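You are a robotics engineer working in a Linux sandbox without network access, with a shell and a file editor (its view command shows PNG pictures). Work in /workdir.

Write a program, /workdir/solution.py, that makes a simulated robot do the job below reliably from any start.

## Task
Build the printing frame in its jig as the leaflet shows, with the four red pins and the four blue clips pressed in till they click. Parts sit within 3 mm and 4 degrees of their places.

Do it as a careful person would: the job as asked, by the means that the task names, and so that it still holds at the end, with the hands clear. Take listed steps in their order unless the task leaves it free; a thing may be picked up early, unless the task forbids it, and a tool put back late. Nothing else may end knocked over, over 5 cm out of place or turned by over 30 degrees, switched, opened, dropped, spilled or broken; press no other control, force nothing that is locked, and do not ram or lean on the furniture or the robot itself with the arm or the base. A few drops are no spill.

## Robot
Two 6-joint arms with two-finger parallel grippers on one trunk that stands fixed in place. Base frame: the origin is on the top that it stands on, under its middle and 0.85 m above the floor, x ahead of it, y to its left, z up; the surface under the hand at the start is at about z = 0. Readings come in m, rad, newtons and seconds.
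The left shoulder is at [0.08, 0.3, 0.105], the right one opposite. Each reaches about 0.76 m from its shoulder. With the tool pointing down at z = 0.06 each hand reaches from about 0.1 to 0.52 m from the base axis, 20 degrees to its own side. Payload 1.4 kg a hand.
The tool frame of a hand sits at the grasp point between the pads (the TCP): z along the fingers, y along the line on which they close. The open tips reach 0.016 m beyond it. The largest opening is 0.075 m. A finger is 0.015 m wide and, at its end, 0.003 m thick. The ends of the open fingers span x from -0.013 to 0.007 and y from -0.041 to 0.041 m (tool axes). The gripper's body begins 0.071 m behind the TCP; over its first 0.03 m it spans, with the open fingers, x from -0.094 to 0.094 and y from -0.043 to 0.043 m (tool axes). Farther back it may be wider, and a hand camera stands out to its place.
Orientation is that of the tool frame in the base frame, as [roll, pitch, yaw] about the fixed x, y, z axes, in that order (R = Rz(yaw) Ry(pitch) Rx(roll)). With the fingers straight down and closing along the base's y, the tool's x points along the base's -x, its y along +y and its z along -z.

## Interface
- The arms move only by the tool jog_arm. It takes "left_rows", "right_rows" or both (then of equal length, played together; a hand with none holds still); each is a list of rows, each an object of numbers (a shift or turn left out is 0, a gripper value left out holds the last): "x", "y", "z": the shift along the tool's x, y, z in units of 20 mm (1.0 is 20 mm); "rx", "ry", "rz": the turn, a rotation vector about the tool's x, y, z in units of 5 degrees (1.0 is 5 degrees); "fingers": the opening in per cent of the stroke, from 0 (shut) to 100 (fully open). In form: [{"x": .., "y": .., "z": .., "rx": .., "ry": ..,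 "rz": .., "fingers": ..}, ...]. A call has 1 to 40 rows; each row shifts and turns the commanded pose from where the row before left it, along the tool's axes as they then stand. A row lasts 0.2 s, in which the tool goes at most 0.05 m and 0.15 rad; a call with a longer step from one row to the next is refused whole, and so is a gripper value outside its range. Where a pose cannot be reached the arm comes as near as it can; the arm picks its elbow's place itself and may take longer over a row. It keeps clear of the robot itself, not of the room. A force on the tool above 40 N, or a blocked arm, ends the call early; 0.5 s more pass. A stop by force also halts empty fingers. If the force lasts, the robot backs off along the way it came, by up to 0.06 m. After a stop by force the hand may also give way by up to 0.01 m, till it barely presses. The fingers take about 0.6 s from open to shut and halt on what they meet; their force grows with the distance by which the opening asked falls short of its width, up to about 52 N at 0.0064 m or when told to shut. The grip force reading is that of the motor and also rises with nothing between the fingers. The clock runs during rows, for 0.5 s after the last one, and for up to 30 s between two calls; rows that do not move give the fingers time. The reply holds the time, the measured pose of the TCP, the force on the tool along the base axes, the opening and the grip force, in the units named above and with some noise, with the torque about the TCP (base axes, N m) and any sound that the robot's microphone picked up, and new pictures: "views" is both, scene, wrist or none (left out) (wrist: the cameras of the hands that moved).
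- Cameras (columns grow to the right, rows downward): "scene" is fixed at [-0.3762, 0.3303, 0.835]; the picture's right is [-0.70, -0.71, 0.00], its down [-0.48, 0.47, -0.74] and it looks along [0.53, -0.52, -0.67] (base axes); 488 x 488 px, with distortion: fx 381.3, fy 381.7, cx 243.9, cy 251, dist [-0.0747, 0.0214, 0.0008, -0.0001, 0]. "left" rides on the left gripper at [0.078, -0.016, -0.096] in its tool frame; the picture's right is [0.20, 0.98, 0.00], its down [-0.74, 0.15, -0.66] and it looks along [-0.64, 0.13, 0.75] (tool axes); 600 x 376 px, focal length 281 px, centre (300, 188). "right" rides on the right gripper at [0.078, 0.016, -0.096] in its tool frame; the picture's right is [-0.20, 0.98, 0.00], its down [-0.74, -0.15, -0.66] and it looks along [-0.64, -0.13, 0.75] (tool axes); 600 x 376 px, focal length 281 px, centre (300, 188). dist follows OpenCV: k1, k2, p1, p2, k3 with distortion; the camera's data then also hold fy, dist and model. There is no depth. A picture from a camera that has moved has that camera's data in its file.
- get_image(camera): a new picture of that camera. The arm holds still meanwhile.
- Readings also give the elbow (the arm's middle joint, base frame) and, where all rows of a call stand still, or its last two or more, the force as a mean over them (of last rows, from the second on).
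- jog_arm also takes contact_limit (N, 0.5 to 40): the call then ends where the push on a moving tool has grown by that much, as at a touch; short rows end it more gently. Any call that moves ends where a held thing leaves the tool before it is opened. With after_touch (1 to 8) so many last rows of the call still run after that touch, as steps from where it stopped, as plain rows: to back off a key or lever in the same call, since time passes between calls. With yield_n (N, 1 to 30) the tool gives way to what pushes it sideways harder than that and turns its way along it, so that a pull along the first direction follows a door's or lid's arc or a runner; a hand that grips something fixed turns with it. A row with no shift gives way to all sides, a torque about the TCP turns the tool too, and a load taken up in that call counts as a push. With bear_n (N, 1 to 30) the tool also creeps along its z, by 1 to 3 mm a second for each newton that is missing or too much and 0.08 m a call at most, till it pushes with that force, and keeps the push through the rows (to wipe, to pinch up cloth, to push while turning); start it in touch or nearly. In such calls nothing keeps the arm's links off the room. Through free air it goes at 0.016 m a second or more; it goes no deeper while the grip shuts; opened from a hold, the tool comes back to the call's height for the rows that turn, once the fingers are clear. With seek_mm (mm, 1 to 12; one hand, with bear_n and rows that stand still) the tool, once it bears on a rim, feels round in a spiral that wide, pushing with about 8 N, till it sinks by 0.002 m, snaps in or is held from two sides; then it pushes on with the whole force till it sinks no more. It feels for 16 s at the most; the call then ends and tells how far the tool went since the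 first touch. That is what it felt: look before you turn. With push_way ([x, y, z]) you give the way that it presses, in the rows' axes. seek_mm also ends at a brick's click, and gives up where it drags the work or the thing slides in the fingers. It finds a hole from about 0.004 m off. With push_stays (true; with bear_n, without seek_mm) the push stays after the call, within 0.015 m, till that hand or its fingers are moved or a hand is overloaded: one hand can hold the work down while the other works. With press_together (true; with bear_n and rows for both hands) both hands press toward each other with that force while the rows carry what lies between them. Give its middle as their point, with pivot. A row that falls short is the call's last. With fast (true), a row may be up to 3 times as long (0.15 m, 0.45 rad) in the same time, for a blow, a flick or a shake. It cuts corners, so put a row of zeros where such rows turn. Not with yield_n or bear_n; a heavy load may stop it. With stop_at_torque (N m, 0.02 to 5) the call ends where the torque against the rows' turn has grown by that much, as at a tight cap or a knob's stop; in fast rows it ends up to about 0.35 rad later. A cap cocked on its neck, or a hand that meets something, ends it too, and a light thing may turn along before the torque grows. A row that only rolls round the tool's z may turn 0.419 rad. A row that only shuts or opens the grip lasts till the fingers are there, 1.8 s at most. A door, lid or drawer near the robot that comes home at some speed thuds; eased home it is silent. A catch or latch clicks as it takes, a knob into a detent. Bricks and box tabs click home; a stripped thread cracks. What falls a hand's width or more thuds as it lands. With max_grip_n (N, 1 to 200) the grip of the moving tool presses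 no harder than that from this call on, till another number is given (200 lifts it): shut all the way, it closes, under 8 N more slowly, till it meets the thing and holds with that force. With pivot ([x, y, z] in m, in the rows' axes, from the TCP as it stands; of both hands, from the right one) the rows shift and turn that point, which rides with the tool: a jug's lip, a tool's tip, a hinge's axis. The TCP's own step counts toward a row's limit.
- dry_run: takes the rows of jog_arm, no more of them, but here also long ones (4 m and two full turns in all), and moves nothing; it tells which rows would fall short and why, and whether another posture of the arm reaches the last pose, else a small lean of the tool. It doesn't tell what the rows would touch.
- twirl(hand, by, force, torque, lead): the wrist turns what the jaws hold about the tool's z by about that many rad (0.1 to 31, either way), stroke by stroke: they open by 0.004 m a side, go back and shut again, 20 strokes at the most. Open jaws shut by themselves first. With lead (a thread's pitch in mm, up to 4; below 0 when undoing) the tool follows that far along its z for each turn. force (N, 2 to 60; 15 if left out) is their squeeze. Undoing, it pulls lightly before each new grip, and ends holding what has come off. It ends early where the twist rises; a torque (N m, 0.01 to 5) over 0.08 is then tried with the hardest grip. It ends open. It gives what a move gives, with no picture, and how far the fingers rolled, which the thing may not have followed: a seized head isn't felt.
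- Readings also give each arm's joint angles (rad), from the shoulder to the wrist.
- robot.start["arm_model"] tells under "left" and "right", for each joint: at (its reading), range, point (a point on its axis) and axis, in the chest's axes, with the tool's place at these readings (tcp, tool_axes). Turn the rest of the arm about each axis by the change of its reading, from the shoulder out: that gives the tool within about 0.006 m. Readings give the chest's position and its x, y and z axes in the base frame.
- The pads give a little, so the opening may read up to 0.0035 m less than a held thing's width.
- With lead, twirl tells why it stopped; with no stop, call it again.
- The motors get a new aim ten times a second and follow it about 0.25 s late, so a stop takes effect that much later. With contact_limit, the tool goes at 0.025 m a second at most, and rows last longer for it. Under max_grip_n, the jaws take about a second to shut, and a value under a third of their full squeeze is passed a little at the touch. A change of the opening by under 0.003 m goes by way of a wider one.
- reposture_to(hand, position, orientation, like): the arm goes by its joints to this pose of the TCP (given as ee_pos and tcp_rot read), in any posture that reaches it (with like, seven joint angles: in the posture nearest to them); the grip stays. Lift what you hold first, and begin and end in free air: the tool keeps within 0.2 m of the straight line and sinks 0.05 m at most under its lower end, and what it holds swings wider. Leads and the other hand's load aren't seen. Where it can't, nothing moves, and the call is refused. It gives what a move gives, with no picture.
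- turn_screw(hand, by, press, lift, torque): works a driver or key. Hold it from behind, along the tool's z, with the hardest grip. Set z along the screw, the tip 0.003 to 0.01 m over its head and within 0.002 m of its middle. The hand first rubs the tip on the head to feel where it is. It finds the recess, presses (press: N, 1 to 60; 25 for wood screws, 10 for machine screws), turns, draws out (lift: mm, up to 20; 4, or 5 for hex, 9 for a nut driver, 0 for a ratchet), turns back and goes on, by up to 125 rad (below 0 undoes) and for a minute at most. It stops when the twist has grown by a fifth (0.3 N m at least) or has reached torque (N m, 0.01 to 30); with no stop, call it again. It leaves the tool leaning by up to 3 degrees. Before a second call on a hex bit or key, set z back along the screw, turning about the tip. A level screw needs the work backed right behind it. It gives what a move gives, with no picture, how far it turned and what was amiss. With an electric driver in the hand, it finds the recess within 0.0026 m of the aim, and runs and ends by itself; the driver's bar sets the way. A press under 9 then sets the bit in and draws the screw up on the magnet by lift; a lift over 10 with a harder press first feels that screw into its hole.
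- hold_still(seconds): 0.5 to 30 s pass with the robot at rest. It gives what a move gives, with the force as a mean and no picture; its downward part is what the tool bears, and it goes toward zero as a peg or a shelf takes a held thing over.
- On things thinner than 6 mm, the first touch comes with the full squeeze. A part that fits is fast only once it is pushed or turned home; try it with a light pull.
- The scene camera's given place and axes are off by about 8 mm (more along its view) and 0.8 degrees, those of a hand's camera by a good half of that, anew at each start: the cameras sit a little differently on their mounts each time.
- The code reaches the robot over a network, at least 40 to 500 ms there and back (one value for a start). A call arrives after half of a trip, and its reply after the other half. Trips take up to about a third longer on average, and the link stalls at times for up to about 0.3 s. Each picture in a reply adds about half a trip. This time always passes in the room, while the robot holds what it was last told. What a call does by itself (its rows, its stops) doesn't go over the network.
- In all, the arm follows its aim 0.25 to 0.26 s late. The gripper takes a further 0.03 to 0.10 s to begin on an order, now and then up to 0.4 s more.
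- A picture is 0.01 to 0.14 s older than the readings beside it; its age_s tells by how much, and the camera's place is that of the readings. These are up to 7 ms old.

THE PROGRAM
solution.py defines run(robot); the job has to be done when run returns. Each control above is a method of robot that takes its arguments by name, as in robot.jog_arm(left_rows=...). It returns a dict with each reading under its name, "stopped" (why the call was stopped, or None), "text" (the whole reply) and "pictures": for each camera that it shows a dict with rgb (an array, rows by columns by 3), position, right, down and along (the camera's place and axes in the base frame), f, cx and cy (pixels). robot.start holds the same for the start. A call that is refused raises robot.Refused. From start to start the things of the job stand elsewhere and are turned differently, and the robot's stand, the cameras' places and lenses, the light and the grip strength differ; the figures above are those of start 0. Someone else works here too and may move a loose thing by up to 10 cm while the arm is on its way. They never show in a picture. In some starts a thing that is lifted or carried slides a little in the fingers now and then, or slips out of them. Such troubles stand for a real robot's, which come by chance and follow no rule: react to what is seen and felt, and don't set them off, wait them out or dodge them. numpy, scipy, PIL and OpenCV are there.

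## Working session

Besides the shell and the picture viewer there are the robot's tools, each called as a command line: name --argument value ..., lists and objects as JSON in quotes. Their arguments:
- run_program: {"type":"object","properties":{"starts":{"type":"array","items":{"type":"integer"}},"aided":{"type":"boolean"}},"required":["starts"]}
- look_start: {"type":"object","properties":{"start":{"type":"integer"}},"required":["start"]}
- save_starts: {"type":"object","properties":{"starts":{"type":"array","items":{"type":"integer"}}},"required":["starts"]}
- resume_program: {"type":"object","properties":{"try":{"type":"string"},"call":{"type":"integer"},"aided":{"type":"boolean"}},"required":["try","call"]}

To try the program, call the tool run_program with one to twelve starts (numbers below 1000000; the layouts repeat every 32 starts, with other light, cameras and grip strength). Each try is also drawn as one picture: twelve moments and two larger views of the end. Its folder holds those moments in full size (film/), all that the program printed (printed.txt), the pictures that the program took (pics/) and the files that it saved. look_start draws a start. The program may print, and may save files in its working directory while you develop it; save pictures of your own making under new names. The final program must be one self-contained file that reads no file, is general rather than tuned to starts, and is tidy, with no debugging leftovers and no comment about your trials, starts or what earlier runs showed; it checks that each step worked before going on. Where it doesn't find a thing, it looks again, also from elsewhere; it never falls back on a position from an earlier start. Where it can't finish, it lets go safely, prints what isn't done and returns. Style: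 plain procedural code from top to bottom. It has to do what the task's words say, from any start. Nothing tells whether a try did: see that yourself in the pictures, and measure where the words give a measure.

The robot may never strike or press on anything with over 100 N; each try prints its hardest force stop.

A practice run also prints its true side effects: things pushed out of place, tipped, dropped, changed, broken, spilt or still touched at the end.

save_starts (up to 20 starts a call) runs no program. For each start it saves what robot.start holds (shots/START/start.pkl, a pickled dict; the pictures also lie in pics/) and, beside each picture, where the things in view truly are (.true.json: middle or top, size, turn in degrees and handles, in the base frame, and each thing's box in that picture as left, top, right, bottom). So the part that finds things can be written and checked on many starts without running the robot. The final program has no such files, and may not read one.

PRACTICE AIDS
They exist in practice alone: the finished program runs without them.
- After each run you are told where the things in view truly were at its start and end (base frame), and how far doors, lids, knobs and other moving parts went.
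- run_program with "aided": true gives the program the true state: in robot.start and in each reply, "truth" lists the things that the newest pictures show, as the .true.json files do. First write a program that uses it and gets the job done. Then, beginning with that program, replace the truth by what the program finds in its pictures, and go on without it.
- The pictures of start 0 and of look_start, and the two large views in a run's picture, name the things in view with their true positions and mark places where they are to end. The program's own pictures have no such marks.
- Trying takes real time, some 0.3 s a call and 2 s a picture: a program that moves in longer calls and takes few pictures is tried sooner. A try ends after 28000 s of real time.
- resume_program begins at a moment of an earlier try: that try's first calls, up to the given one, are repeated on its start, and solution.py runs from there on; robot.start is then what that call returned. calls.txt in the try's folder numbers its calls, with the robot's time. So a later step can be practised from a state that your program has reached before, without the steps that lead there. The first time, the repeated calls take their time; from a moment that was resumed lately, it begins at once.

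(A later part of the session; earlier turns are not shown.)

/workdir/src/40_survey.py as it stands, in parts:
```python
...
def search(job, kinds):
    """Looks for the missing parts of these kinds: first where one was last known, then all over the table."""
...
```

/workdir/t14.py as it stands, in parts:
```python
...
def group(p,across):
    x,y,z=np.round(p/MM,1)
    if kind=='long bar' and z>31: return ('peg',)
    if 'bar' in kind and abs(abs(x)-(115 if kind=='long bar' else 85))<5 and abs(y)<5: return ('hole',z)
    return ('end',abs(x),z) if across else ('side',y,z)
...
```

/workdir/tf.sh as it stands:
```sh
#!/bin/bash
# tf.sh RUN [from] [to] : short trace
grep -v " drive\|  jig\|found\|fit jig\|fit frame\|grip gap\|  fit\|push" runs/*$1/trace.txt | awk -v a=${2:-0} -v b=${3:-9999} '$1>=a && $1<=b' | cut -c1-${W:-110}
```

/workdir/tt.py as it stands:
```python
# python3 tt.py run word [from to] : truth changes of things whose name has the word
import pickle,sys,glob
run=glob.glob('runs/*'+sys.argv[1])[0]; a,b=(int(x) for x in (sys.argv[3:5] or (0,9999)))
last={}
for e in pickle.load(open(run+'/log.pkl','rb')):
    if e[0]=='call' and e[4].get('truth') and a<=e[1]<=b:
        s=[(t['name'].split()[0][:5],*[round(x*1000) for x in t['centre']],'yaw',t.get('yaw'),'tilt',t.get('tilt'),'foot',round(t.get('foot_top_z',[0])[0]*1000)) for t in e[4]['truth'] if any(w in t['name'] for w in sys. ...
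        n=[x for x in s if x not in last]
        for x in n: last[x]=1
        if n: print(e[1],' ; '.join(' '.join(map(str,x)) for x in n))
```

run_program --starts '[180,163,177,179,165,173,162,166]' --aided true

```text
start 180: the program ran to its end; ended at 1482 s after 492 calls; force stops 0; side effects: none; picture: runs/030_start180/film.png
truly, at the start (base frame, m): long frame bar middle [0.143, -0.612, 0.024], turned -92.0 degrees; short frame bar middle [0.35, -0.514, 0.02], turned 178.0 degrees; long frame bar middle [0.194, -0.614, 0.024], turned 88.0 degrees; short frame bar middle [0.347, -0.578, 0.02], turned -2.0 degrees; yellow mesh panel middle [0.348, -0.031, 0.016], turned -87.0 degrees; red corner pin middle [0.128, -0.105, 0.017], turned 66.0 degrees; blue mesh clip middle [0.065, -0.606, 0.005], turned 123.0 degrees; red corner pin middle [0.484, -0.039, 0.011], turned 91.0 degrees; blue mesh clip middle [0.299, -0.644, 0.013], turned -8.0 degrees; red corner pin middle [0.187, -0.01, 0.017], turned -122.0 degrees; blue mesh clip middle [0.537, -0.602, 0.005], turned 46.0 degrees; red corner pin middle [0.189, -0.05, 0.017], turned -169.0 degrees; blue mesh clip middle [0.448, -0.642, 0.013], turned -89.0 degrees; sample screen middle [0.375, 0.32, 0.013], turned -90.0 degrees; frame bar board middle [0.282, -0.617, 0.004], turned -92.0 degrees; small squeegee middle [0.187, 0.32, 0.034], turned -90.0 degrees
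truly, at the end (base frame, m): long frame bar middle [0.347, -0.3, 0.032], turned 90.0 degrees; short frame bar middle [0.261, -0.185, 0.028], turned 180.0 degrees; long frame bar middle [0.177, -0.3, 0.032], turned -90.0 degrees; short frame bar middle [0.262, -0.416, 0.028], turned 0.0 degrees; yellow mesh panel middle [0.261, -0.302, 0.044], turned -90.0 degrees; red corner pin middle [0.347, -0.415, 0.035], turned -12.0 degrees; blue mesh clip middle [0.18, -0.25, 0.045], turned -90.0 degrees; red corner pin middle [0.346, -0.185, 0.035], turned 90.0 degrees; blue mesh clip middle [0.18, -0.35, 0.045], turned -91.0 degrees; red corner pin middle [0.177, -0.415, 0.036], turned 161.0 degrees; blue mesh clip middle [0.344, -0.35, 0.045], turned 89.0 degrees; red corner pin middle [0.177, -0.186, 0.035], turned 172.0 degrees; blue mesh clip middle [0.344, -0.25, 0.045], turned 90.0 degrees; frame bar board middle [0.283, -0.618, 0.004], turned -92.0 degrees; small squeegee middle [0.187, 0.32, 0.034], turned -90.0 degrees; front panel of the first station middle [0.077, -0.932, 0.0], its own corners [[0.038, -0.774, 0.0], [0.034, -1.075, 0.0], [0.14, -1.099, 0.0], [0.152, -0.78, 0.0]], 100% lying open
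truly, parts that move: first near wing screw turns from 0 (shut) to 180 (open) degrees: 0 at the start, 0 to 0 on the way, 0 at the end
The frame is built.

start 163: the program ran to its end; ended at 1304 s after 450 calls; force stops 0; side effects: none; picture: runs/030_start163/film.png
truly, at the start (base frame, m): long frame bar middle [0.313, -0.563, 0.024], turned 90.0 degrees; short frame bar middle [0.415, -0.355, 0.02], turned -180.0 degrees; long frame bar middle [0.263, -0.46, 0.024], turned 90.0 degrees; short frame bar middle [0.525, -0.412, 0.02], turned 178.0 degrees; yellow mesh panel middle [0.427, 0.145, 0.016], turned -90.0 degrees; red corner pin middle [0.219, 0.219, 0.009], turned 178.0 degrees; blue mesh clip middle [0.548, -0.558, 0.006], turned -124.0 degrees; red corner pin middle [0.531, 0.129, 0.017], turned -22.0 degrees; blue mesh clip middle [0.076, -0.485, 0.005], turned 150.0 degrees; red corner pin middle [0.178, 0.258, 0.017], turned -31.0 degrees; blue mesh clip middle [0.457, -0.606, 0.011], turned 154.0 degrees; red corner pin middle [0.131, -0.133, 0.017], turned -161.0 degrees; blue mesh clip middle [0.6, -0.468, 0.005], turned 25.0 degrees; mesh panel board middle [0.387, 0.145, 0.016], turned -90.0 degrees; front panel of the first station middle [0.127, -0.782, 0.0], its own corners [[0.088, -0.624, 0.0], [0.084, -0.925, 0.0], [0.19, -0.949, 0.0], [0.202, -0.63, 0.0]], 100% lying open; sample screen middle [0.425, 0.47, 0.013], turned -90.0 degrees
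truly, at the end (base frame, m): long frame bar middle [0.227, -0.15, 0.032], turned -90.0 degrees; short frame bar middle [0.312, -0.034, 0.028], turned -180.0 degrees; long frame bar middle [0.397, -0.149, 0.032], turned 90.0 degrees; short frame bar middle [0.312, -0.264, 0.028], turned 0.0 degrees; yellow mesh panel middle [0.311, -0.148, 0.044], turned -90.0 degrees; red corner pin middle [0.397, -0.264, 0.035], turned 6.0 degrees; blue mesh clip middle [0.394, -0.199, 0.045], turned -90.0 degrees; red corner pin middle [0.397, -0.034, 0.035], turned -62.0 degrees; blue mesh clip middle [0.23, -0.2, 0.045], turned -90.0 degrees; red corner pin middle [0.227, -0.035, 0.035], turned 104.0 degrees; blue mesh clip middle [0.394, -0.099, 0.045], turned -90.0 degrees; red corner pin middle [0.227, -0.265, 0.035], turned 157.0 degrees; blue mesh clip middle [0.23, -0.1, 0.045], turned 90.0 degrees; small squeegee middle [0.237, 0.47, 0.034], turned -90.0 degrees; front panel of the first station middle [0.127, -0.782, 0.0], its own corners [[0.088, -0.624, 0.0], [0.084, -0.925, 0.0], [0.19, -0.949, 0.0], [0.202, -0.63, 0.0]], 100% lying open; middle panel of the first station middle [0.29, -0.797, 0.0], its own corners [[0.25, -0.641, 0.0], [0.247, -0.94, 0.0], [0.351, -0.96, 0.0], [0.364, -0.65, 0.0]], 100% lying open
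The frame is built.

start 177: the program ran to its end; ended at 1221 s after 419 calls; force stops 0; side effects: none; picture: runs/030_start177/film.png
truly, at the start (base frame, m): long frame bar middle [0.161, -0.61, 0.024], turned -90.0 degrees; short frame bar middle [0.353, -0.502, 0.02], turned -176.0 degrees; long frame bar middle [0.213, -0.61, 0.024], turned 90.0 degrees; short frame bar middle [0.447, -0.578, 0.02], turned 175.0 degrees; yellow mesh panel middle [0.373, 0.001, 0.016], turned 4.0 degrees; red corner pin middle [0.2, 0.008, 0.012], turned 55.0 degrees; blue mesh clip middle [0.086, -0.617, 0.005], turned 144.0 degrees; red corner pin middle [0.146, -0.032, 0.017], turned 151.0 degrees; red corner pin middle [0.355, -0.125, 0.025], turned -38.0 degrees; blue mesh clip middle [0.534, -0.68, 0.006], turned 95.0 degrees; red corner pin middle [0.409, -0.204, 0.017], turned 15.0 degrees; blue mesh clip middle [0.455, -0.653, 0.013], turned 90.0 degrees; sample screen middle [0.375, 0.32, 0.013], turned -90.0 degrees; frame bar board middle [0.301, -0.61, 0.004], turned -90.0 degrees; small squeegee middle [0.187, 0.32, 0.034], turned -90.0 degrees; red ink tub lid middle [0.682, 0.116, 0.106], turned -92.0 degrees
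truly, at the end (base frame, m): long frame bar middle [0.177, -0.299, 0.032], turned -90.0 degrees; short frame bar middle [0.261, -0.184, 0.028], turned -180.0 degrees; long frame bar middle [0.347, -0.299, 0.032], turned 90.0 degrees; short frame bar middle [0.262, -0.414, 0.028], turned 0.0 degrees; yellow mesh panel middle [0.262, -0.298, 0.044], turned -90.0 degrees; red corner pin middle [0.177, -0.414, 0.035], turned -89.0 degrees; blue mesh clip middle [0.18, -0.349, 0.045], turned 89.0 degrees; red corner pin middle [0.177, -0.184, 0.035], turned 91.0 degrees; blue mesh clip middle [0.344, -0.349, 0.045], turned 90.0 degrees; red corner pin middle [0.347, -0.414, 0.035], turned -59.0 degrees; blue mesh clip middle [0.18, -0.249, 0.045], turned -90.0 degrees; red corner pin middle [0.346, -0.184, 0.035], turned 15.0 degrees; blue mesh clip middle [0.344, -0.249, 0.045], turned -90.0 degrees; frame bar board middle [0.301, -0.61, 0.004], turned -90.0 degrees; small squeegee middle [0.187, 0.32, 0.034], turned -90.0 degrees; front panel of the first station middle [0.077, -0.932, 0.0], its own corners [[0.038, -0.774, 0.0], [0.034, -1.075, 0.0], [0.14, -1.099, 0.0], [0.152, -0.78, 0.0]], 100% lying open
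The frame is built.

start 179: the program ran to its end; ended at 1946 s after 743 calls; force stops 0; side effects: none; picture: runs/030_start179/film.png
truly, at the start (base frame, m): long frame bar middle [0.084, -0.559, 0.021], turned -63.0 degrees; short frame bar middle [0.365, -0.405, 0.02], turned -180.0 degrees; long frame bar middle [0.213, -0.51, 0.024], turned 90.0 degrees; short frame bar middle [0.383, -0.473, 0.02], turned -169.0 degrees; yellow mesh panel middle [0.377, 0.095, 0.016], turned -90.0 degrees; red corner pin middle [0.267, 0.009, 0.025], turned 52.0 degrees; blue mesh clip middle [0.387, -0.639, 0.013], turned -167.0 degrees; red corner pin middle [0.203, -0.023, 0.014], turned 146.0 degrees; blue mesh clip middle [0.525, -0.58, 0.006], turned -178.0 degrees; red corner pin middle [0.43, -0.078, 0.017], turned 54.0 degrees; blue mesh clip middle [0.331, -0.564, 0.013], turned -111.0 degrees; red corner pin middle [0.465, -0.038, 0.017], turned -171.0 degrees; blue mesh clip middle [0.327, -0.666, 0.01], turned 91.0 degrees; sample screen middle [0.375, 0.42, 0.013], turned -90.0 degrees; frame bar board middle [0.301, -0.51, 0.004], turned -90.0 degrees; mesh panel board middle [0.337, 0.095, 0.016], turned -90.0 degrees
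truly, at the end (base frame, m): long frame bar middle [0.347, -0.2, 0.032], turned 90.0 degrees; short frame bar middle [0.261, -0.084, 0.028], turned 180.0 degrees; long frame bar middle [0.176, -0.199, 0.032], turned -90.0 degrees; short frame bar middle [0.262, -0.325, 0.028], turned 6.0 degrees; yellow mesh panel middle [0.262, -0.198, 0.044], turned -90.0 degrees; red corner pin middle [0.347, -0.315, 0.035], turned 51.0 degrees; blue mesh clip middle [0.344, -0.25, 0.045], turned -90.0 degrees; red corner pin middle [0.176, -0.084, 0.035], turned 73.0 degrees; blue mesh clip middle [0.179, -0.149, 0.045], turned 90.0 degrees; red corner pin middle [0.346, -0.085, 0.035], turned 93.0 degrees; blue mesh clip middle [0.179, -0.249, 0.045], turned -90.0 degrees; red corner pin middle [0.176, -0.314, 0.035], turned -31.0 degrees; blue mesh clip middle [0.343, -0.15, 0.045], turned -90.0 degrees; frame bar board middle [0.301, -0.51, 0.004], turned -90.0 degrees; front panel of the first station middle [0.077, -0.832, 0.0], its own corners [[0.038, -0.674, 0.0], [0.034, -0.975, 0.0], [0.14, -0.999, 0.0], [0.152, -0.68, 0.0]], 100% lying open; middle panel of the first station middle [0.24, -0.847, 0.0], its own corners [[0.2, -0.691, 0.0], [0.197, -0.99, 0.0], [0.301, -1.01, 0.0], [0.314, -0.7, 0.0]], 100% lying open
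The frame is built.

start 165: the program ran to its end; ended at 1597 s after 568 calls; force stops 0; side effects: none; picture: runs/030_start165/film.png
truly, at the start (base frame, m): long frame bar middle [0.202, -0.466, 0.024], turned -90.0 degrees; short frame bar middle [0.405, -0.36, 0.02], turned -180.0 degrees; long frame bar middle [0.253, -0.466, 0.024], turned 90.0 degrees; short frame bar middle [0.347, -0.532, 0.02], turned 69.0 degrees; yellow mesh panel middle [0.43, 0.16, 0.016], turned 93.0 degrees; blue mesh clip middle [0.59, -0.458, 0.005], turned -74.0 degrees; red corner pin middle [0.249, 0.06, 0.012], turned 161.0 degrees; blue mesh clip middle [0.138, -0.473, 0.005], turned 82.0 degrees; red corner pin middle [0.189, 0.214, 0.017], turned -65.0 degrees; blue mesh clip middle [0.48, -0.571, 0.013], turned -175.0 degrees; red corner pin middle [0.211, 0.023, 0.017], turned -24.0 degrees; blue mesh clip middle [0.578, -0.547, 0.006], turned 157.0 degrees; mesh panel board middle [0.387, 0.145, 0.016], turned -90.0 degrees; front panel of the first station middle [0.127, -0.782, 0.0], its own corners [[0.088, -0.624, 0.0], [0.084, -0.925, 0.0], [0.19, -0.949, 0.0], [0.202, -0.63, 0.0]], 100% lying open; sample screen middle [0.425, 0.47, 0.013], turned -90.0 degrees; middle panel of the first station middle [0.29, -0.797, 0.0], its own corners [[0.25, -0.641, 0.0], [0.247, -0.94, 0.0], [0.351, -0.96, 0.0], [0.364, -0.65, 0.0]], 100% lying open
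truly, at the end (base frame, m): long frame bar middle [0.398, -0.15, 0.032], turned 90.0 degrees; short frame bar middle [0.313, -0.034, 0.028], turned 180.0 degrees; long frame bar middle [0.228, -0.15, 0.032], turned -90.0 degrees; short frame bar middle [0.313, -0.265, 0.028], turned 0.0 degrees; yellow mesh panel middle [0.314, -0.149, 0.044], turned 90.0 degrees; red corner pin middle [0.227, -0.035, 0.036], turned 170.0 degrees; blue mesh clip middle [0.395, -0.2, 0.045], turned -89.0 degrees; red corner pin middle [0.398, -0.265, 0.035], turned -91.0 degrees; blue mesh clip middle [0.231, -0.2, 0.045], turned -90.0 degrees; red corner pin middle [0.398, -0.035, 0.035], turned 35.0 degrees; blue mesh clip middle [0.23, -0.1, 0.045], turned -90.0 degrees; red corner pin middle [0.228, -0.265, 0.035], turned -44.0 degrees; blue mesh clip middle [0.395, -0.1, 0.045], turned -90.0 degrees; small squeegee middle [0.237, 0.47, 0.034], turned -90.0 degrees; front panel of the first station middle [0.127, -0.782, 0.0], its own corners [[0.088, -0.624, 0.0], [0.084, -0.925, 0.0], [0.19, -0.949, 0.0], [0.202, -0.63, 0.0]], 100% lying open; middle panel of the first station middle [0.29, -0.797, 0.0], its own corners [[0.25, -0.641, 0.0], [0.247, -0.94, 0.0], [0.351, -0.96, 0.0], [0.364, -0.65, 0.0]], 100% lying open
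truly, parts that move: first near register stop slides from -40 (shut) to 40 (open) mm: 0 at the start, 0 to 0 on the way, 0 at the end
The frame is built.

start 173: the program ran to its end; ended at 1473 s after 491 calls; force stops 0; side effects: none; picture: runs/030_start173/film.png
truly, at the start (base frame, m): long frame bar middle [0.131, -0.514, 0.021], turned 60.0 degrees; short frame bar middle [0.415, -0.355, 0.02], turned -180.0 degrees; long frame bar middle [0.263, -0.46, 0.024], turned 90.0 degrees; short frame bar middle [0.415, -0.419, 0.02], turned 0.0 degrees; yellow mesh panel middle [0.405, 0.119, 0.016], turned -93.0 degrees; red corner pin middle [0.245, 0.219, 0.012], turned 165.0 degrees; blue mesh clip middle [0.312, -0.621, 0.01], turned -86.0 degrees; red corner pin middle [0.247, 0.073, 0.017], turned -107.0 degrees; blue mesh clip middle [0.445, -0.625, 0.005], turned -49.0 degrees; red corner pin middle [0.169, 0.025, 0.017], turned -78.0 degrees; blue mesh clip middle [0.531, -0.598, 0.011], turned -65.0 degrees; red corner pin middle [0.233, 0.113, 0.017], turned 134.0 degrees; blue mesh clip middle [0.54, -0.493, 0.01], turned 46.0 degrees; mesh panel board middle [0.387, 0.145, 0.016], turned -90.0 degrees; sample screen middle [0.425, 0.47, 0.013], turned -90.0 degrees; frame bar board middle [0.351, -0.46, 0.004], turned -90.0 degrees
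truly, at the end (base frame, m): long frame bar middle [0.228, -0.149, 0.032], turned -90.0 degrees; short frame bar middle [0.312, -0.034, 0.028], turned -180.0 degrees; long frame bar middle [0.398, -0.15, 0.032], turned 90.0 degrees; short frame bar middle [0.312, -0.264, 0.028], turned 0.0 degrees; yellow mesh panel middle [0.312, -0.15, 0.044], turned -90.0 degrees; red corner pin middle [0.228, -0.034, 0.035], turned 148.0 degrees; blue mesh clip middle [0.23, -0.199, 0.045], turned 90.0 degrees; red corner pin middle [0.398, -0.265, 0.035], turned -127.0 degrees; blue mesh clip middle [0.395, -0.1, 0.045], turned 89.0 degrees; red corner pin middle [0.227, -0.264, 0.035], turned -99.0 degrees; blue mesh clip middle [0.395, -0.2, 0.045], turned 91.0 degrees; red corner pin middle [0.398, -0.035, 0.035], turned -126.0 degrees; blue mesh clip middle [0.231, -0.099, 0.045], turned 90.0 degrees; small squeegee middle [0.237, 0.47, 0.034], turned -90.0 degrees; front panel of the first station middle [0.127, -0.782, 0.0], its own corners [[0.088, -0.624, 0.0], [0.084, -0.925, 0.0], [0.19, -0.949, 0.0], [0.202, -0.63, 0.0]], 100% lying open; middle panel of the first station middle [0.29, -0.797, 0.0], its own corners [[0.25, -0.641, 0.0], [0.247, -0.94, 0.0], [0.351, -0.96, 0.0], [0.364, -0.65, 0.0]], 100% lying open
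truly, parts that move: first near wing screw turns from 0 (shut) to 180 (open) degrees: 0 at the start, 0 to 0 on the way, 0 at the end; first near register stop slides from -40 (shut) to 40 (open) mm: 0 at the start, 0 to 0 on the way, 0 at the end
The frame is built.

start 162: the program ran to its end; ended at 1554 s after 556 calls; force stops 0; side effects: none; picture: runs/030_start162/film.png
truly, at the start (base frame, m): long frame bar middle [0.16, -0.514, 0.02], turned 88.0 degrees; short frame bar middle [0.403, -0.34, 0.02], turned -2.0 degrees; long frame bar middle [0.263, -0.46, 0.024], turned 90.0 degrees; short frame bar middle [0.486, -0.424, 0.02], turned 7.0 degrees; yellow mesh panel middle [0.416, 0.156, 0.016], turned 77.0 degrees; red corner pin middle [0.244, 0.108, 0.017], turned -157.0 degrees; blue mesh clip middle [0.481, -0.6, 0.012], turned 74.0 degrees; red corner pin middle [0.273, 0.263, 0.025], turned 26.0 degrees; blue mesh clip middle [0.416, -0.608, 0.01], turned -159.0 degrees; red corner pin middle [0.219, 0.148, 0.017], turned -3.0 degrees; blue mesh clip middle [0.314, -0.607, 0.011], turned 109.0 degrees; red corner pin middle [0.268, 0.208, 0.026], turned 66.0 degrees; blue mesh clip middle [0.525, -0.502, 0.012], turned -120.0 degrees; mesh panel board middle [0.387, 0.145, 0.016], turned -90.0 degrees; front panel of the first station middle [0.127, -0.782, 0.0], its own corners [[0.088, -0.624, 0.0], [0.084, -0.925, 0.0], [0.19, -0.949, 0.0], [0.202, -0.63, 0.0]], 100% lying open; sample screen middle [0.425, 0.47, 0.013], turned -90.0 degrees
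truly, at the end (base frame, m): long frame bar middle [0.227, -0.151, 0.032], turned -90.0 degrees; short frame bar middle [0.312, -0.266, 0.028], turned 0.0 degrees; long frame bar middle [0.397, -0.15, 0.032], turned 90.0 degrees; short frame bar middle [0.312, -0.035, 0.028], turned -180.0 degrees; yellow mesh panel middle [0.311, -0.152, 0.044], turned 90.0 degrees; red corner pin middle [0.396, -0.265, 0.035], turned 143.0 degrees; blue mesh clip middle [0.23, -0.201, 0.045], turned -91.0 degrees; red corner pin middle [0.397, -0.035, 0.035], turned -173.0 degrees; blue mesh clip middle [0.394, -0.2, 0.045], turned -90.0 degrees; red corner pin middle [0.227, -0.266, 0.035], turned -97.0 degrees; blue mesh clip middle [0.23, -0.101, 0.045], turned -90.0 degrees; red corner pin middle [0.227, -0.036, 0.035], turned 5.0 degrees; blue mesh clip middle [0.394, -0.1, 0.045], turned -90.0 degrees; front panel of the first station middle [0.127, -0.782, 0.0], its own corners [[0.088, -0.624, 0.0], [0.084, -0.925, 0.0], [0.19, -0.949, 0.0], [0.202, -0.63, 0.0]], 100% lying open; small squeegee middle [0.237, 0.47, 0.034], turned -90.0 degrees; middle panel of the first station middle [0.29, -0.797, 0.0], its own corners [[0.25, -0.641, 0.0], [0.247, -0.94, 0.0], [0.351, -0.96, 0.0], [0.364, -0.65, 0.0]], 100% lying open
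The frame is built.

start 166: the program ran to its end; ended at 1380 s after 486 calls; force stops 1, the hardest at 40 N; side effects: none; picture: runs/030_start166/film.png
truly, at the start (base frame, m): long frame bar middle [0.151, -0.619, 0.02], turned 100.0 degrees; short frame bar middle [0.402, -0.451, 0.02], turned 10.0 degrees; long frame bar middle [0.263, -0.56, 0.024], turned 90.0 degrees; short frame bar middle [0.415, -0.519, 0.02], turned 0.0 degrees; yellow mesh panel middle [0.427, 0.045, 0.016], turned -90.0 degrees; red corner pin middle [0.32, 0.038, 0.025], turned 116.0 degrees; blue mesh clip middle [0.324, -0.66, 0.013], turned -175.0 degrees; red corner pin middle [0.241, 0.142, 0.017], turned 2.0 degrees; blue mesh clip middle [0.584, -0.607, 0.006], turned -77.0 degrees; red corner pin middle [0.201, 0.041, 0.017], turned -116.0 degrees; blue mesh clip middle [0.356, -0.717, 0.01], turned -99.0 degrees; red corner pin middle [0.491, -0.109, 0.017], turned 80.0 degrees; blue mesh clip middle [0.531, -0.712, 0.01], turned 132.0 degrees; sample screen middle [0.425, 0.37, 0.013], turned -90.0 degrees; small squeegee middle [0.237, 0.37, 0.034], turned -90.0 degrees; frame bar board middle [0.351, -0.56, 0.004], turned -90.0 degrees
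truly, at the end (base frame, m): short frame bar middle [0.311, -0.365, 0.028], turned 0.0 degrees; long frame bar middle [0.396, -0.25, 0.032], turned 90.0 degrees; short frame bar middle [0.311, -0.135, 0.028], turned -180.0 degrees; yellow mesh panel middle [0.311, -0.251, 0.044], turned -90.0 degrees; red corner pin middle [0.396, -0.135, 0.035], turned 136.0 degrees; blue mesh clip middle [0.229, -0.2, 0.045], turned -90.0 degrees; red corner pin middle [0.226, -0.365, 0.035], turned 105.0 degrees; blue mesh clip middle [0.393, -0.3, 0.045], turned 92.0 degrees; red corner pin middle [0.226, -0.135, 0.035], turned -135.0 degrees; blue mesh clip middle [0.393, -0.2, 0.045], turned 90.0 degrees; red corner pin middle [0.397, -0.365, 0.035], turned 39.0 degrees; frame bar board middle [0.351, -0.56, 0.004], turned -90.0 degrees; small squeegee middle [0.237, 0.37, 0.034], turned -90.0 degrees; front panel of the first station middle [0.127, -0.882, 0.0], its own corners [[0.088, -0.724, 0.0], [0.084, -1.025, 0.0], [0.19, -1.049, 0.0], [0.202, -0.73, 0.0]], 100% lying open; middle panel of the first station middle [0.29, -0.897, 0.0], its own corners [[0.25, -0.741, 0.0], [0.247, -1.04, 0.0], [0.351, -1.06, 0.0], [0.364, -0.75, 0.0]], 100% lying open; first near wing screw middle [-0.112, -0.896, 0.025], turned to 0.0 degrees (shut 0.0, open 180.0)
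truly, parts that move: first near wing screw turns from 0 (shut) to 180 (open) degrees: 0 at the start, 0 to 0 on the way, 0 at the end
The frame is built.
```

```bash
cd /workdir; for r in runs/030_*; do echo == $r; grep "DRAGGED\|SLID\|STUCK\|STOPPED\|SHORT\|pop" $r/trace.txt | cut -c1-130; done
```

```text
== runs/030_start162
151 600s SLID
153 603s DRAGGED 1.9703283670709804 0
272 844s STUCK the pin does not go into its place
288 890s SLID
315 962s SLID
317 966s DRAGGED 0.0 0.006991765114444501
552 1539s SOUND pop
== runs/030_start163
142 552s STUCK something is in the way of the left hand
167 627s SHORT ar as the arm can: row 1 (row 1: the arm can't take that pose from this posture; short by 0.0 m and 0.052 rad)
185 667s SLID
187 670s DRAGGED 1.6481826236774428 0
226 747s SLID
228 751s DRAGGED 0.0 0.0044292796903786435
304 938s SHORT ched as far as the arm can: row 2 (row 2: the arm would meet the robot's body; short by 0.007 m and 0.035 rad)
305 939s STUCK the right arm was stopped: it could not follow
320 966s STUCK the pin did not click
== runs/030_start165
210 747s SLID
212 751s DRAGGED 0.0 0.006923204271077103
385 1112s STUCK the pin does not go into its place
403 1174s SLID
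438 1262s SHORT ar as the arm can: row 1 (row 1: the arm can't take that pose from this posture; short by 0.0 m and 0.052 rad)
== runs/030_start166
154 598s SLID
156 602s DRAGGED 2.782256568996567 0
232 758s STUCK the pin does not go into its place
248 806s SLID
325 982s STOPPED stopped in row 4 (right hand): the force on the tool passed its limit at 40 N (the readings are from after the st
326 983s STUCK the right arm was stopped: stopped in row 4 (right hand): the force on the tool passed its limit at 40 N (the readi
== runs/030_start173
145 591s SLID
147 595s DRAGGED 2.848231513795569 0
226 761s STUCK the pin does not go into its place
242 810s SLID
326 1038s SHORT ached as far as the arm can: row 1 (row 1: the arm would meet the robot's body; short by 0.019 m and 0.07 rad)
327 1039s STUCK the left arm was stopped: it could not follow
367 1157s STUCK something is in the way of the right hand
== runs/030_start177
83 357s STUCK the long bar is no longer where it was
329 975s STOPPED stopped in row 9 (right hand): the held thing left the tool; the commanded pose is now the measured one
330 976s STUCK the right arm was stopped: stopped in row 9 (right hand): the held thing left the tool; the commanded pose is now t
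== runs/030_start179
156 577s SLID
158 580s DRAGGED 3.3706464857523963 0
281 819s SLID
283 823s DRAGGED 0.0 0.0045557147453830745
== runs/030_start180
152 602s SLID
154 606s DRAGGED 3.6135493829753327 0
236 788s STUCK the pin does not go into its place
252 840s SLID
```

```bash
cd /workdir; n=$(grep "CHECKPOINT short" runs/030_start179/trace.txt | tail -1 | cut -d' ' -f1); ./tf.sh 030_start179 $n 560 | grep -v "  at"; python3 tt.py 030_start179 short $n 700 | tail -30
```

```text
118 507s sits short bar True 0.0 -0.9 -0.6 | -0.1 0.1 -0.0
118 507s CHECKPOINT short bar
118 507s plan pin 263 11 22 tilt 0 right cost 0.8 skew 0 tooltilt 0 open 34 18
119 512s plan pin 263 11 23 tilt 0 right cost 0.7 skew 0 tooltilt 0 open 34 18
126 523s goal 345 -313 26 seat
132 539s sits pin True -1.1 0.5 -1.8 | 0.2 0.4 -0.2
139 549s sits pin True -1.3 0.2 -5.8 | 0.6 1.1 -0.4
139 549s press right tilt 12
143 556s SOUND snap
145 560s plan short bar 260 -313 28 tilt 0 right cost 0.9 skew 0 tooltilt 10 open 46 1
156 577s SLID
158 580s DRAGGED 3.3706464857523963 0
158 580s CHECKPOINT pin
158 580s plan pin 461 -34 16 tilt 0 right cost 3.3 skew 0 tooltilt 10 open 34 18
160 590s plan pin 461 -35 16 tilt 0 right cost 2.6 skew 0 tooltilt 10 open 34 18
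170 604s goal 175 -313 26 seat
181 632s sits pin False 2.8 -2.7 13.0 | -0.9 -0.5 -0.5
188 644s sits pin False -0.4 -1.1 12.9 | -1.1 -0.4 -0.2
198 661s sits pin False 6.7 -9.9 14.0 | -2.1 -1.6 -4.6
205 673s sits pin False -8.0 11.6 1.4 | 1.0 0.7 3.4
219 695s sits pin True 4.7 -4.6 2.0 | -1.1 -0.8 -0.5
226 706s sits pin False 0.0 7.3 1.0 | 1.1 -2.3 139.6
229 720s sits pin False 0.1 6.9 0.7 | 0.4 -1.5 139.6
229 720s plan pin 175 -306 44 tilt 1 right cost 3.7 skew 0 tooltilt 21 open 34 18
230 729s plan pin 175 -306 44 tilt 0 right cost 6.1 skew 0 tooltilt 10 open 34 18
231 736s plan pin 175 -306 44 tilt 0 right cost 5.6 skew 0 tooltilt 10 open 34 18
236 745s goal 175 -313 26 seat
244 759s sits pin False -0.7 -3.1 11.8 | -0.0 -0.3 0.3
258 779s sits pin True -1.6 -0.3 -2.7 | -0.9 0.9 -0.1
265 790s sits pin True -1.4 0.3 -7.1 | -0.4 0.8 -0.3
265 790s press right tilt 6
269 797s SOUND snap
271 801s plan short bar 258 -83 28 tilt 0 right cost 1.1 skew 0 tooltilt 0 open 46 1
281 819s SLID
283 823s DRAGGED 0.0 0.0045557147453830745
283 823s CHECKPOINT pin
283 823s plan pin 426 -74 16 tilt 0 right cost 1.3 skew 0 tooltilt 10 open 34 18
284 828s plan pin 426 -75 16 tilt 0 right cost 1.1 skew 0 tooltilt 10 open 34 18
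291 839s goal 343 -83 26 seat
298 854s sits pin True -1.0 -0.6 -2.5 | -0.4 1.0 0.2
305 864s sits pin True 1.2 0.1 -5.0 | 1.7 1.1 -140.3
305 864s press right tilt 12
309 871s SOUND snap
311 875s CHECKPOINT pin
311 875s plan pin 199 -22 13 tilt 63 left cost 4.9 skew 0 tooltilt 23 open 34 18
316 897s plan pin 199 -21 15 tilt 64 left cost 4.6 skew 0 tooltilt 19 open 34 18
323 908s goal 173 -83 26 seat
337 932s sits pin True -0.9 0.1 0.8 | -0.5 0.0 -0.5
339 936s sits pin True -1.2 -2.3 0.7 | -0.8 -1.0 -80.9
339 936s press left tilt 12
344 947s SOUND snap
346 952s CHECKPOINT pin
346 952s plan mesh 372 98 16 tilt 0 right cost 1.9 skew 0 tooltilt 0 open 28 2
351 975s plan mesh 372 98 15 tilt 0 right cost 1.2 skew 0 tooltilt 0 open 28 2
359 987s goal 259 -198 36 seat
365 1006s sits mesh False -4.5 0.6 2.5 | 1.0 -0.0 0.4
369 1016s sits mesh False -4.5 0.9 2.9 | 0.7 0.0 0.4
373 1026s sits mesh True 0.9 -0.8 3.4 | 1.1 -1.2 0.6
380 1054s sits mesh False 1.5 0.2 2.0 | 0.2 -1.1 0.4
380 1054s plan mesh 259 -197 45 tilt 1 right cost 1.0 skew 0 tooltilt 1 open 28 2
381 1059s plan mesh 259 -197 45 tilt 1 right cost 0.6 skew 0 tooltilt 1 open 28 2
388 1069s goal 259 -198 36 seat
392 1079s sits mesh False -4.8 0.9 2.2 | 1.2 -0.4 0.6
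400 1095s sits mesh True 0.6 -0.4 3.1 | 0.5 -1.0 1.0
407 1122s sits mesh False 1.5 0.2 2.1 | 0.1 -1.1 0.5
407 1122s plan mesh 259 -197 45 tilt 1 right cost 1.0 skew 0 tooltilt 1 open 28 2
408 1127s plan mesh 259 -197 45 tilt 1 right cost 0.6 skew 0 tooltilt 1 open 28 2
415 1138s goal 259 -198 36 seat
421 1150s sits mesh True -2.7 -0.4 1.5 | 0.7 0.1 -0.4
428 1178s sits mesh False -4.5 0.9 0.5 | 0.2 0.1 0.1
428 1178s plan mesh 258 -202 44 tilt 0 right cost 1.0 skew 0 tooltilt 0 open 28 2
429 1183s plan mesh 258 -202 43 tilt 0 right cost 0.5 skew 0 tooltilt 0 open 28 2
439 1197s goal 259 -198 36 seat
443 1207s sits mesh False -5.4 1.5 2.5 | 0.9 -0.2 0.5
448 1219s sits mesh False -3.7 1.0 2.7 | 1.0 -0.1 0.5
453 1231s sits mesh True 0.5 -0.2 3.4 | 0.7 -1.2 0.9
460 1258s sits mesh False 1.3 -0.1 2.2 | 0.1 -1.0 0.6
460 1258s plan mesh 259 -197 45 tilt 1 right cost 1.0 skew 0 tooltilt 1 open 28 2
461 1264s plan mesh 259 -197 45 tilt 1 right cost 0.7 skew 0 tooltilt 1 open 28 2
467 1273s goal 259 -198 36 seat
473 1285s sits mesh True 1.0 -1.1 2.8 | 0.5 -1.2 0.4
480 1312s sits mesh False 1.3 -0.1 2.2 | 0.1 -1.1 0.6
480 1312s plan mesh 259 -197 45 tilt 1 right cost 1.0 skew 0 tooltilt 1 open 28 2
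481 1318s plan mesh 259 -197 45 tilt 1 right cost 0.8 skew 0 tooltilt 1 open 28 2
488 1328s goal 259 -198 36 seat
492 1338s sits mesh True 1.0 -0.6 3.1 | 0.4 -1.3 0.4
499 1365s sits mesh False 1.5 -0.0 2.2 | 0.0 -1.0 0.3
499 1365s plan mesh 259 -197 45 tilt 1 right cost 1.0 skew 0 tooltilt 1 open 28 2
500 1370s plan mesh 259 -197 45 tilt 1 right cost 0.7 skew 0 tooltilt 1 open 28 2
507 1381s goal 259 -198 36 seat
515 1396s sits mesh True 0.2 -0.2 3.1 | 0.6 -1.3 1.0
522 1424s sits mesh False 1.6 1.9 3.6 | 1.1 -1.1 1.5
522 1424s plan mesh 257 -196 47 tilt 2 right cost 1.0 skew 0 tooltilt 2 open 28 2
523 1429s plan mesh 257 -197 46 tilt 2 right cost 0.6 skew 0 tooltilt 2 open 28 2
527 1436s goal 259 -198 36 seat
533 1448s sits mesh True -3.4 -0.2 0.9 | 0.6 -0.1 -0.2
540 1476s sits mesh False -4.4 1.1 0.4 | 0.1 0.1 -0.0
540 1476s plan mesh 258 -202 44 tilt 0 right cost 1.0 skew 0 tooltilt 0 open 28 2
541 1481s plan mesh 258 -202 43 tilt 0 right cost 0.5 skew 0 tooltilt 0 open 28 2
546 1489s goal 259 -198 36 seat
550 1499s sits mesh True 0.6 -0.6 3.0 | 0.4 -1.5 0.9
557 1526s sits mesh False 1.1 -0.2 2.3 | 0.1 -1.0 0.7
557 1526s plan mesh 259 -197 45 tilt 1 right cost 1.0 skew 0 tooltilt 1 open 28 2
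558 1531s plan mesh 259 -197 45 tilt 1 right cost 0.8 skew 0 tooltilt 1 open 28 2
118 short 261 -85 28 yaw 179.0 tilt 0 foot 16 ; short 263 -315 28 yaw -1.0 tilt 0 foot 16
129 short 262 -315 28 yaw -1.0 tilt 0 foot 16
138 short 262 -316 28 yaw -1.0 tilt 0 foot 16
153 short 262 -316 28 yaw 0.0 tilt 0 foot 16
154 short 262 -320 28 yaw 3.0 tilt 1 foot 16
155 short 262 -321 28 yaw 3.0 tilt 0 foot 16
156 short 262 -322 28 yaw 3.0 tilt 0 foot 16
178 short 262 -321 28 yaw 3.0 tilt 1 foot 16
197 short 262 -320 28 yaw 3.0 tilt 0 foot 16
204 short 262 -323 28 yaw 4.0 tilt 0 foot 16
206 short 262 -323 28 yaw 5.0 tilt 0 foot 16
216 short 262 -323 28 yaw 4.0 tilt 1 foot 16
219 short 262 -324 28 yaw 5.0 tilt 0 foot 16
256 short 262 -325 28 yaw 6.0 tilt 0 foot 16
264 short 262 -326 28 yaw 6.0 tilt 0 foot 16
269 short 262 -325 28 yaw 5.0 tilt 0 foot 16
280 short 261 -84 28 yaw 179.0 tilt 0 foot 16
281 short 261 -82 28 yaw 179.0 tilt 0 foot 16
295 short 262 -324 28 yaw 6.0 tilt 0 foot 16
335 short 261 -83 28 yaw 179.0 tilt 0 foot 16
338 short 262 -83 28 yaw 179.0 tilt 0 foot 16
344 short 262 -84 28 yaw 180.0 tilt 0 foot 16
373 short 262 -85 28 yaw 180.0 tilt 0 foot 16
627 short 261 -84 28 yaw 180.0 tilt 0 foot 16
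```

```bash
cd /workdir; cat > t42.py <<'EOF'
import glob,re,numpy as np
for r in sorted(glob.glob('runs/030_*')):
    L=open(r+'/trace.txt').read().split('\n')
    on=False; out=[]
    for l in L:
        if 'CHECKPOINT short bar' in l: on=True
        if 'plan mesh' in l: on=False
        if on and 'fit short bar pic' in l:
            m=re.search(r'pic ([\d ]+) q([\d.]+)/(\d+) (.*)',l)
            if len(m.group(1).split())==1:
                v=m.group(4).replace('|','').split()
                out.append('%s:%s/%s(%s,%s,%s)'%(m.group(1),m.group(2)[1:],m.group(3),v[0],v[1],v[5]))
        if on and ('DRAGGED' in l or 'SLID' in l or 'snap' in l): out.append('\n '+l.split()[2]+(l.split()[3][:4] if len(l.split())>3 else ''))
    if r[-3:] in ('179','177','163','180'): print(r,' '.join(out))
EOF
python3 t42.py
```

```text
runs/030_start163 118:.96/257(-0.8,0.3,-0.1) 125:.80/147(0.2,-0.2,-0.2) 126:.75/126(-0.3,0.0,-0.2) 127:.79/131(0.2,-0.1,-0.2) 128:.84/142(-0.2,0.0,-0.2) 130:.93/231(-0.1,0.3,0.0) 130:.91/228(0.4,-0.2,-0.1) 159:.98/159(-0.1,-0.2,-0.1) 160:.95/166(0.0,-0.2,-0.2) 166:.92/178(0.5,-0.4,-0.4) 
 SOUNDsnap 
 SLID 
 DRAGGED1.64 197:.95/104(-0.3,-2.1,1.4) 198:.97/92(-0.2,-2.2,1.3) 203:.92/78(-0.6,-2.1,1.4) 
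 SOUNDsnap 
 SLID 
 DRAGGED0.0 242:.23/21(0.8,-0.0,-0.2) 243:.26/24(0.8,-0.3,-0.2) 247:.31/27(0.7,-0.5,-0.2) 248:.25/23(0.7,-0.3,-0.2) 256:.86/78(0.5,-2.5,-2.0) 
 SOUNDsnap 299:.88/144(-0.1,-2.2,-2.2) 300:.86/139(0.1,-2.3,-2.2) 306:.87/125(-0.7,-1.9,-1.5) 
 SOUNDsnap
runs/030_start177 136:.97/245(-1.0,1.2,-0.1) 142:.87/130(0.3,-0.1,0.2) 144:.88/114(-0.3,-0.1,0.2) 145:.91/120(-0.1,-0.2,0.2) 147:.91/120(0.3,0.0,-0.0) 149:.99/243(0.2,0.6,0.0) 149:.93/235(0.2,0.1,-0.0) 155:.91/84(0.5,-0.1,-0.1) 156:.86/84(0.7,-0.6,-0.1) 160:.80/72(1.2,-0.6,-0.1) 
 SOUNDsnap 207:.95/25(1.4,-1.5,0.3) 208:.70/25(0.1,-0.6,0.2) 213:.79/44(1.5,-0.6,0.0) 214:.93/50(0.3,-0.8,-0.1) 215:.88/37(0.1,0.5,-0.1) 221:.86/60(0.1,0.6,-0.3) 
 SOUNDsnap 238:.91/83(0.6,-0.9,0.0) 239:.80/67(0.5,-0.9,-0.1) 248:.54/51(-0.0,-0.3,-0.3) 
 SOUNDsnap 263:.96/141(0.5,0.6,-0.5) 264:.99/139(0.5,0.6,-0.5) 273:.99/101(1.2,1.0,-0.4) 
 SOUNDsnap
runs/030_start179 108:.95/253(-1.2,0.7,-0.2) 112:.76/122(0.0,0.4,0.1) 114:.81/117(-0.1,0.6,0.1) 115:.85/125(-0.1,0.6,0.1) 116:.90/131(0.2,0.6,0.1) 118:.96/233(-0.3,0.3,-0.0) 118:.96/232(0.2,-0.0,-0.0) 127:.95/87(-0.7,0.1,0.0) 128:.99/86(0.0,-0.3,-0.1) 132:.79/64(-0.1,-0.4,-0.0) 
 SOUNDsnap 
 SLID 
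 DRAGGED3.37 172:.86/226(-0.4,-6.1,4.1) 173:.86/212(-0.5,-6.0,4.1) 181:.76/178(-0.4,-5.5,3.9) 182:.81/207(-0.5,-5.6,3.9) 183:.87/213(-0.5,-5.6,3.8) 188:.86/211(-0.4,-5.1,3.5) 189:.85/216(-0.5,-5.2,3.6) 190:.90/220(-0.5,-5.1,3.5) 191:.79/211(-0.5,-5.2,3.5) 198:.85/202(-0.4,-4.8,3.3) 199:.90/213(-0.5,-4.9,3.4) 200:.97/236(-0.5,-4.9,3.3) 205:.26/43(-0.9,-0.5,5.8) 206:.23/47(-0.6,-2.6,-0.3) 207:.34/68(-1.2,-0.2,5.7) 219:.42/89(0.0,0.2,5.5) 237:.30/62(-1.1,-3.1,5.6) 238:.30/60(-1.0,-3.2,5.6) 244:.33/59(-1.2,-3.6,5.8) 245:.33/60(-1.0,-3.4,5.7) 246:.31/62(-1.1,-3.3,5.7) 258:.32/62(-0.5,-4.4,6.3) 
 SOUNDsnap 
 SLID 
 DRAGGED0.0 292:.92/106(0.9,-3.0,-0.4) 293:.96/108(0.5,-2.6,-0.4) 298:.79/72(1.2,-2.1,-0.6) 
 SOUNDsnap 324:.00/128(0.1,-2.3,-0.6) 325:.00/105(0.1,-2.4,-0.6) 337:.00/105(-0.3,-2.2,-0.5) 
 SOUNDsnap
runs/030_start180 112:.98/261(-0.9,-0.9,-0.2) 118:.90/130(-0.3,-0.4,-0.2) 119:.89/113(-0.3,-0.4,-0.2) 120:.93/119(0.2,-0.4,-0.2) 122:.93/121(-0.0,-0.5,-0.1) 124:.99/251(0.6,1.0,0.0) 124:.98/245(0.3,0.1,-0.0) 134:.98/147(-0.8,0.0,-0.1) 135:.00/139(-0.2,0.4,-0.1) 141:.00/120(0.3,0.1,-0.3) 
 SOUNDsnap 
 SLID 
 DRAGGED3.61 163:.39/71(-0.1,-0.8,5.9) 164:.43/75(0.1,-3.3,5.0) 169:.47/78(0.1,-3.9,4.8) 170:.38/73(-0.2,-0.8,5.9) 171:.38/69(0.0,-3.0,5.3) 176:.45/73(0.1,-3.4,5.1) 177:.38/69(-0.4,-0.7,5.9) 178:.35/62(-0.3,-0.6,5.9) 188:.43/72(-0.0,-3.4,5.0) 189:.40/72(0.0,-3.4,5.0) 190:.36/70(-0.2,-0.5,5.9) 195:.38/66(-0.0,-3.0,5.2) 196:.37/67(-0.0,-3.1,5.1) 197:.44/79(0.0,-3.7,4.7) 207:.44/76(0.0,-3.6,4.9) 208:.35/64(-0.1,-2.9,5.3) 209:.37/63(0.0,-3.2,5.1) 218:.44/74(0.1,-3.9,4.8) 219:.46/83(0.2,-3.7,4.4) 220:.38/69(-0.1,-0.8,5.8) 227:.49/84(0.1,-3.8,4.5) 228:.35/62(-0.4,-1.0,5.7) 235:.35/59(-0.5,-0.3,5.7) 
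 SLID 267:.97/191(0.3,0.1,-0.0) 268:.96/173(0.2,0.1,-0.0) 280:.96/144(-0.2,-0.1,0.1) 
 SOUNDsnap 316:.92/151(-0.1,0.1,0.0) 317:.86/133(-0.1,0.1,0.0) 329:.89/120(0.6,0.5,-0.5) 
 SOUNDsnap 344:.00/169(-0.9,0.4,-0.4) 345:.99/142(-0.9,0.5,-0.4) 351:.92/59(0.3,2.3,0.3) 
 SOUNDsnap
```

```bash
cd /workdir; cat > t42.py <<'EOF'
import glob,re,numpy as np
qs=[]
for r in sorted(glob.glob('runs/02[6-9]_*')):
    try: L=open(r+'/trace.txt').read().split('\n')
    except: continue
    on=False; out=[]; n=0
    for l in L:
        if 'plan pin' in l: on=True
        if 'plan mesh' in l: on=False
        if on and 'fit short bar pic' in l:
            m=re.search(r'pic ([\d ]+) q([\d.]+)/(\d+) (.*)',l)
            if len(m.group(1).split())==1:
                v=[float(x) for x in m.group(4).replace('|','').split()]; q=float(m.group(2)); qs.append(q); n+=1
                if q<0.55 or np.linalg.norm(v[:3])>3.5: out.append('%s:%s/%s(%s,%s,%s)'%(m.group(1),m.group(2)[1:],m.group(3),v[0],v[1],v[5]))
    if out: print(r,n,' '.join(out[:14]))
print(len(qs),np.percentile(qs,[1,2,5,10,50]))
EOF
python3 t42.py; W=150 ./tf.sh 030_start166 300 345 | grep -v "  at"; W=150 ./tf.sh 030_start162 520 560 | grep -v "  at"
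```

```text
runs/027_start67 42 304:.31/30(-0.4,-0.3,-0.7) 305:.51/34(-10.9,1.1,-0.6) 306:.64/41(-7.8,0.2,-0.7) 318:.60/36(-9.3,-0.6,-0.8) 319:.56/20(-31.2,0.1,-0.5) 320:.57/36(-8.5,-0.3,-0.9) 321:.62/21(-32.4,-0.2,-0.6) 332:.53/32(-7.8,-1.7,-0.8) 333:.48/27(-7.8,0.5,-0.3) 334:.50/30(-8.5,0.3,-0.4) 335:.54/34(-8.0,-0.9,-0.9) 341:.62/36(-6.9,-0.3,-0.8) 342:.60/36(-6.4,-0.0,-0.5) 352:.43/26(-7.1,-0.3,-0.4)
runs/027_start84 35 284:.65/146(8.1,-0.8,0.5)
runs/027_start87 23 138:.25/32(-19.6,0.7,-0.3) 139:.35/38(11.4,-1.5,0.6) 140:.25/39(32.3,-1.8,0.8) 141:.24/38(31.2,-2.3,0.8) 148:.35/50(0.8,-2.1,5.2) 149:.25/48(-20.8,-1.2,1.1) 150:.23/33(31.6,0.6,0.9) 156:.37/49(1.1,-1.7,4.8) 157:.20/36(7.6,0.9,0.7) 158:.21/38(-20.4,1.2,0.6)
runs/028_start114 14 218:.53/51(8.3,0.7,0.4)
runs/028_start99 26 191:.92/196(-2.7,2.4,0.1) 213:.42/52(-1.9,1.4,-0.7) 214:.67/55(8.1,0.0,-0.5) 215:.71/56(6.6,0.0,-0.4)
runs/029_start148 125 246:.41/29(-8.4,1.6,0.1) 261:.32/45(-0.1,1.8,0.6) 262:.36/40(0.1,1.9,0.6) 272:.33/39(9.9,1.3,0.4) 273:.43/41(-9.1,1.6,0.3) 274:.35/37(-8.8,1.7,0.5) 282:.35/37(-0.2,1.1,-0.2) 283:.33/40(9.1,1.1,0.4) 284:.32/36(-8.9,1.4,0.2) 291:.36/37(0.2,-0.2,-1.5) 292:.38/42(0.1,0.3,-1.1) 293:.35/37(-0.3,0.6,-1.1) 298:.35/36(0.1,-2.9,-4.9) 299:.41/44(0.1,-1.4,-4.5)
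503 [0.2002 0.2404 0.28   0.33   0.9   ]
305 945s goal 402 -131 27 seat
312 960s sits pin True 0.2 0.0 0.4 | -0.4 0.8 0.3
319 972s sits pin True 0.8 1.2 2.0 | 0.1 -1.5 -159.5
319 972s press right tilt 12
325 982s STOPPED stopped in row 4 (right hand): the force on the tool passed its limit at 40 N (the readings are from after the stop); the commanded p
325 982s SOUND snap
326 983s STUCK the right arm was stopped: stopped in row 4 (right hand): the force on the tool passed its limit at 40 N (the readings are from after t
327 986s CHECKPOINT pin
327 986s plan pin 204 43 16 tilt 0 right cost 0.8 skew 0 tooltilt 0 open 34 18
328 991s plan pin 203 42 16 tilt 0 right cost 0.7 skew 0 tooltilt 0 open 34 18
335 1003s goal 232 -133 27 seat
343 1022s sits pin True -0.6 -1.5 -1.7 | -1.2 0.3 0.4
526 1474s sits clip True 0.1 -0.7 -0.3 | 0.8 0.1 -0.2
528 1478s sits clip True 0.4 -1.0 -0.9 | -0.7 0.1 -0.4
528 1478s press right tilt 12
531 1486s SOUND snap
533 1491s CHECKPOINT clip
533 1491s plan clip 323 -605 13 tilt 10 right cost 1.5 skew 0 tooltilt 0 open 38 2
534 1499s plan clip 323 -605 12 tilt 10 right cost 1.4 skew 0 tooltilt 0 open 38 2
542 1512s goal 236 -96 42 seat
550 1536s sits clip True 0.3 -0.5 -0.8 | 0.2 0.1 -0.0
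551 1537s SOUND snap
552 1539s SOUND pop
553 1540s SOUND snap
554 1543s CHECKPOINT clip
```

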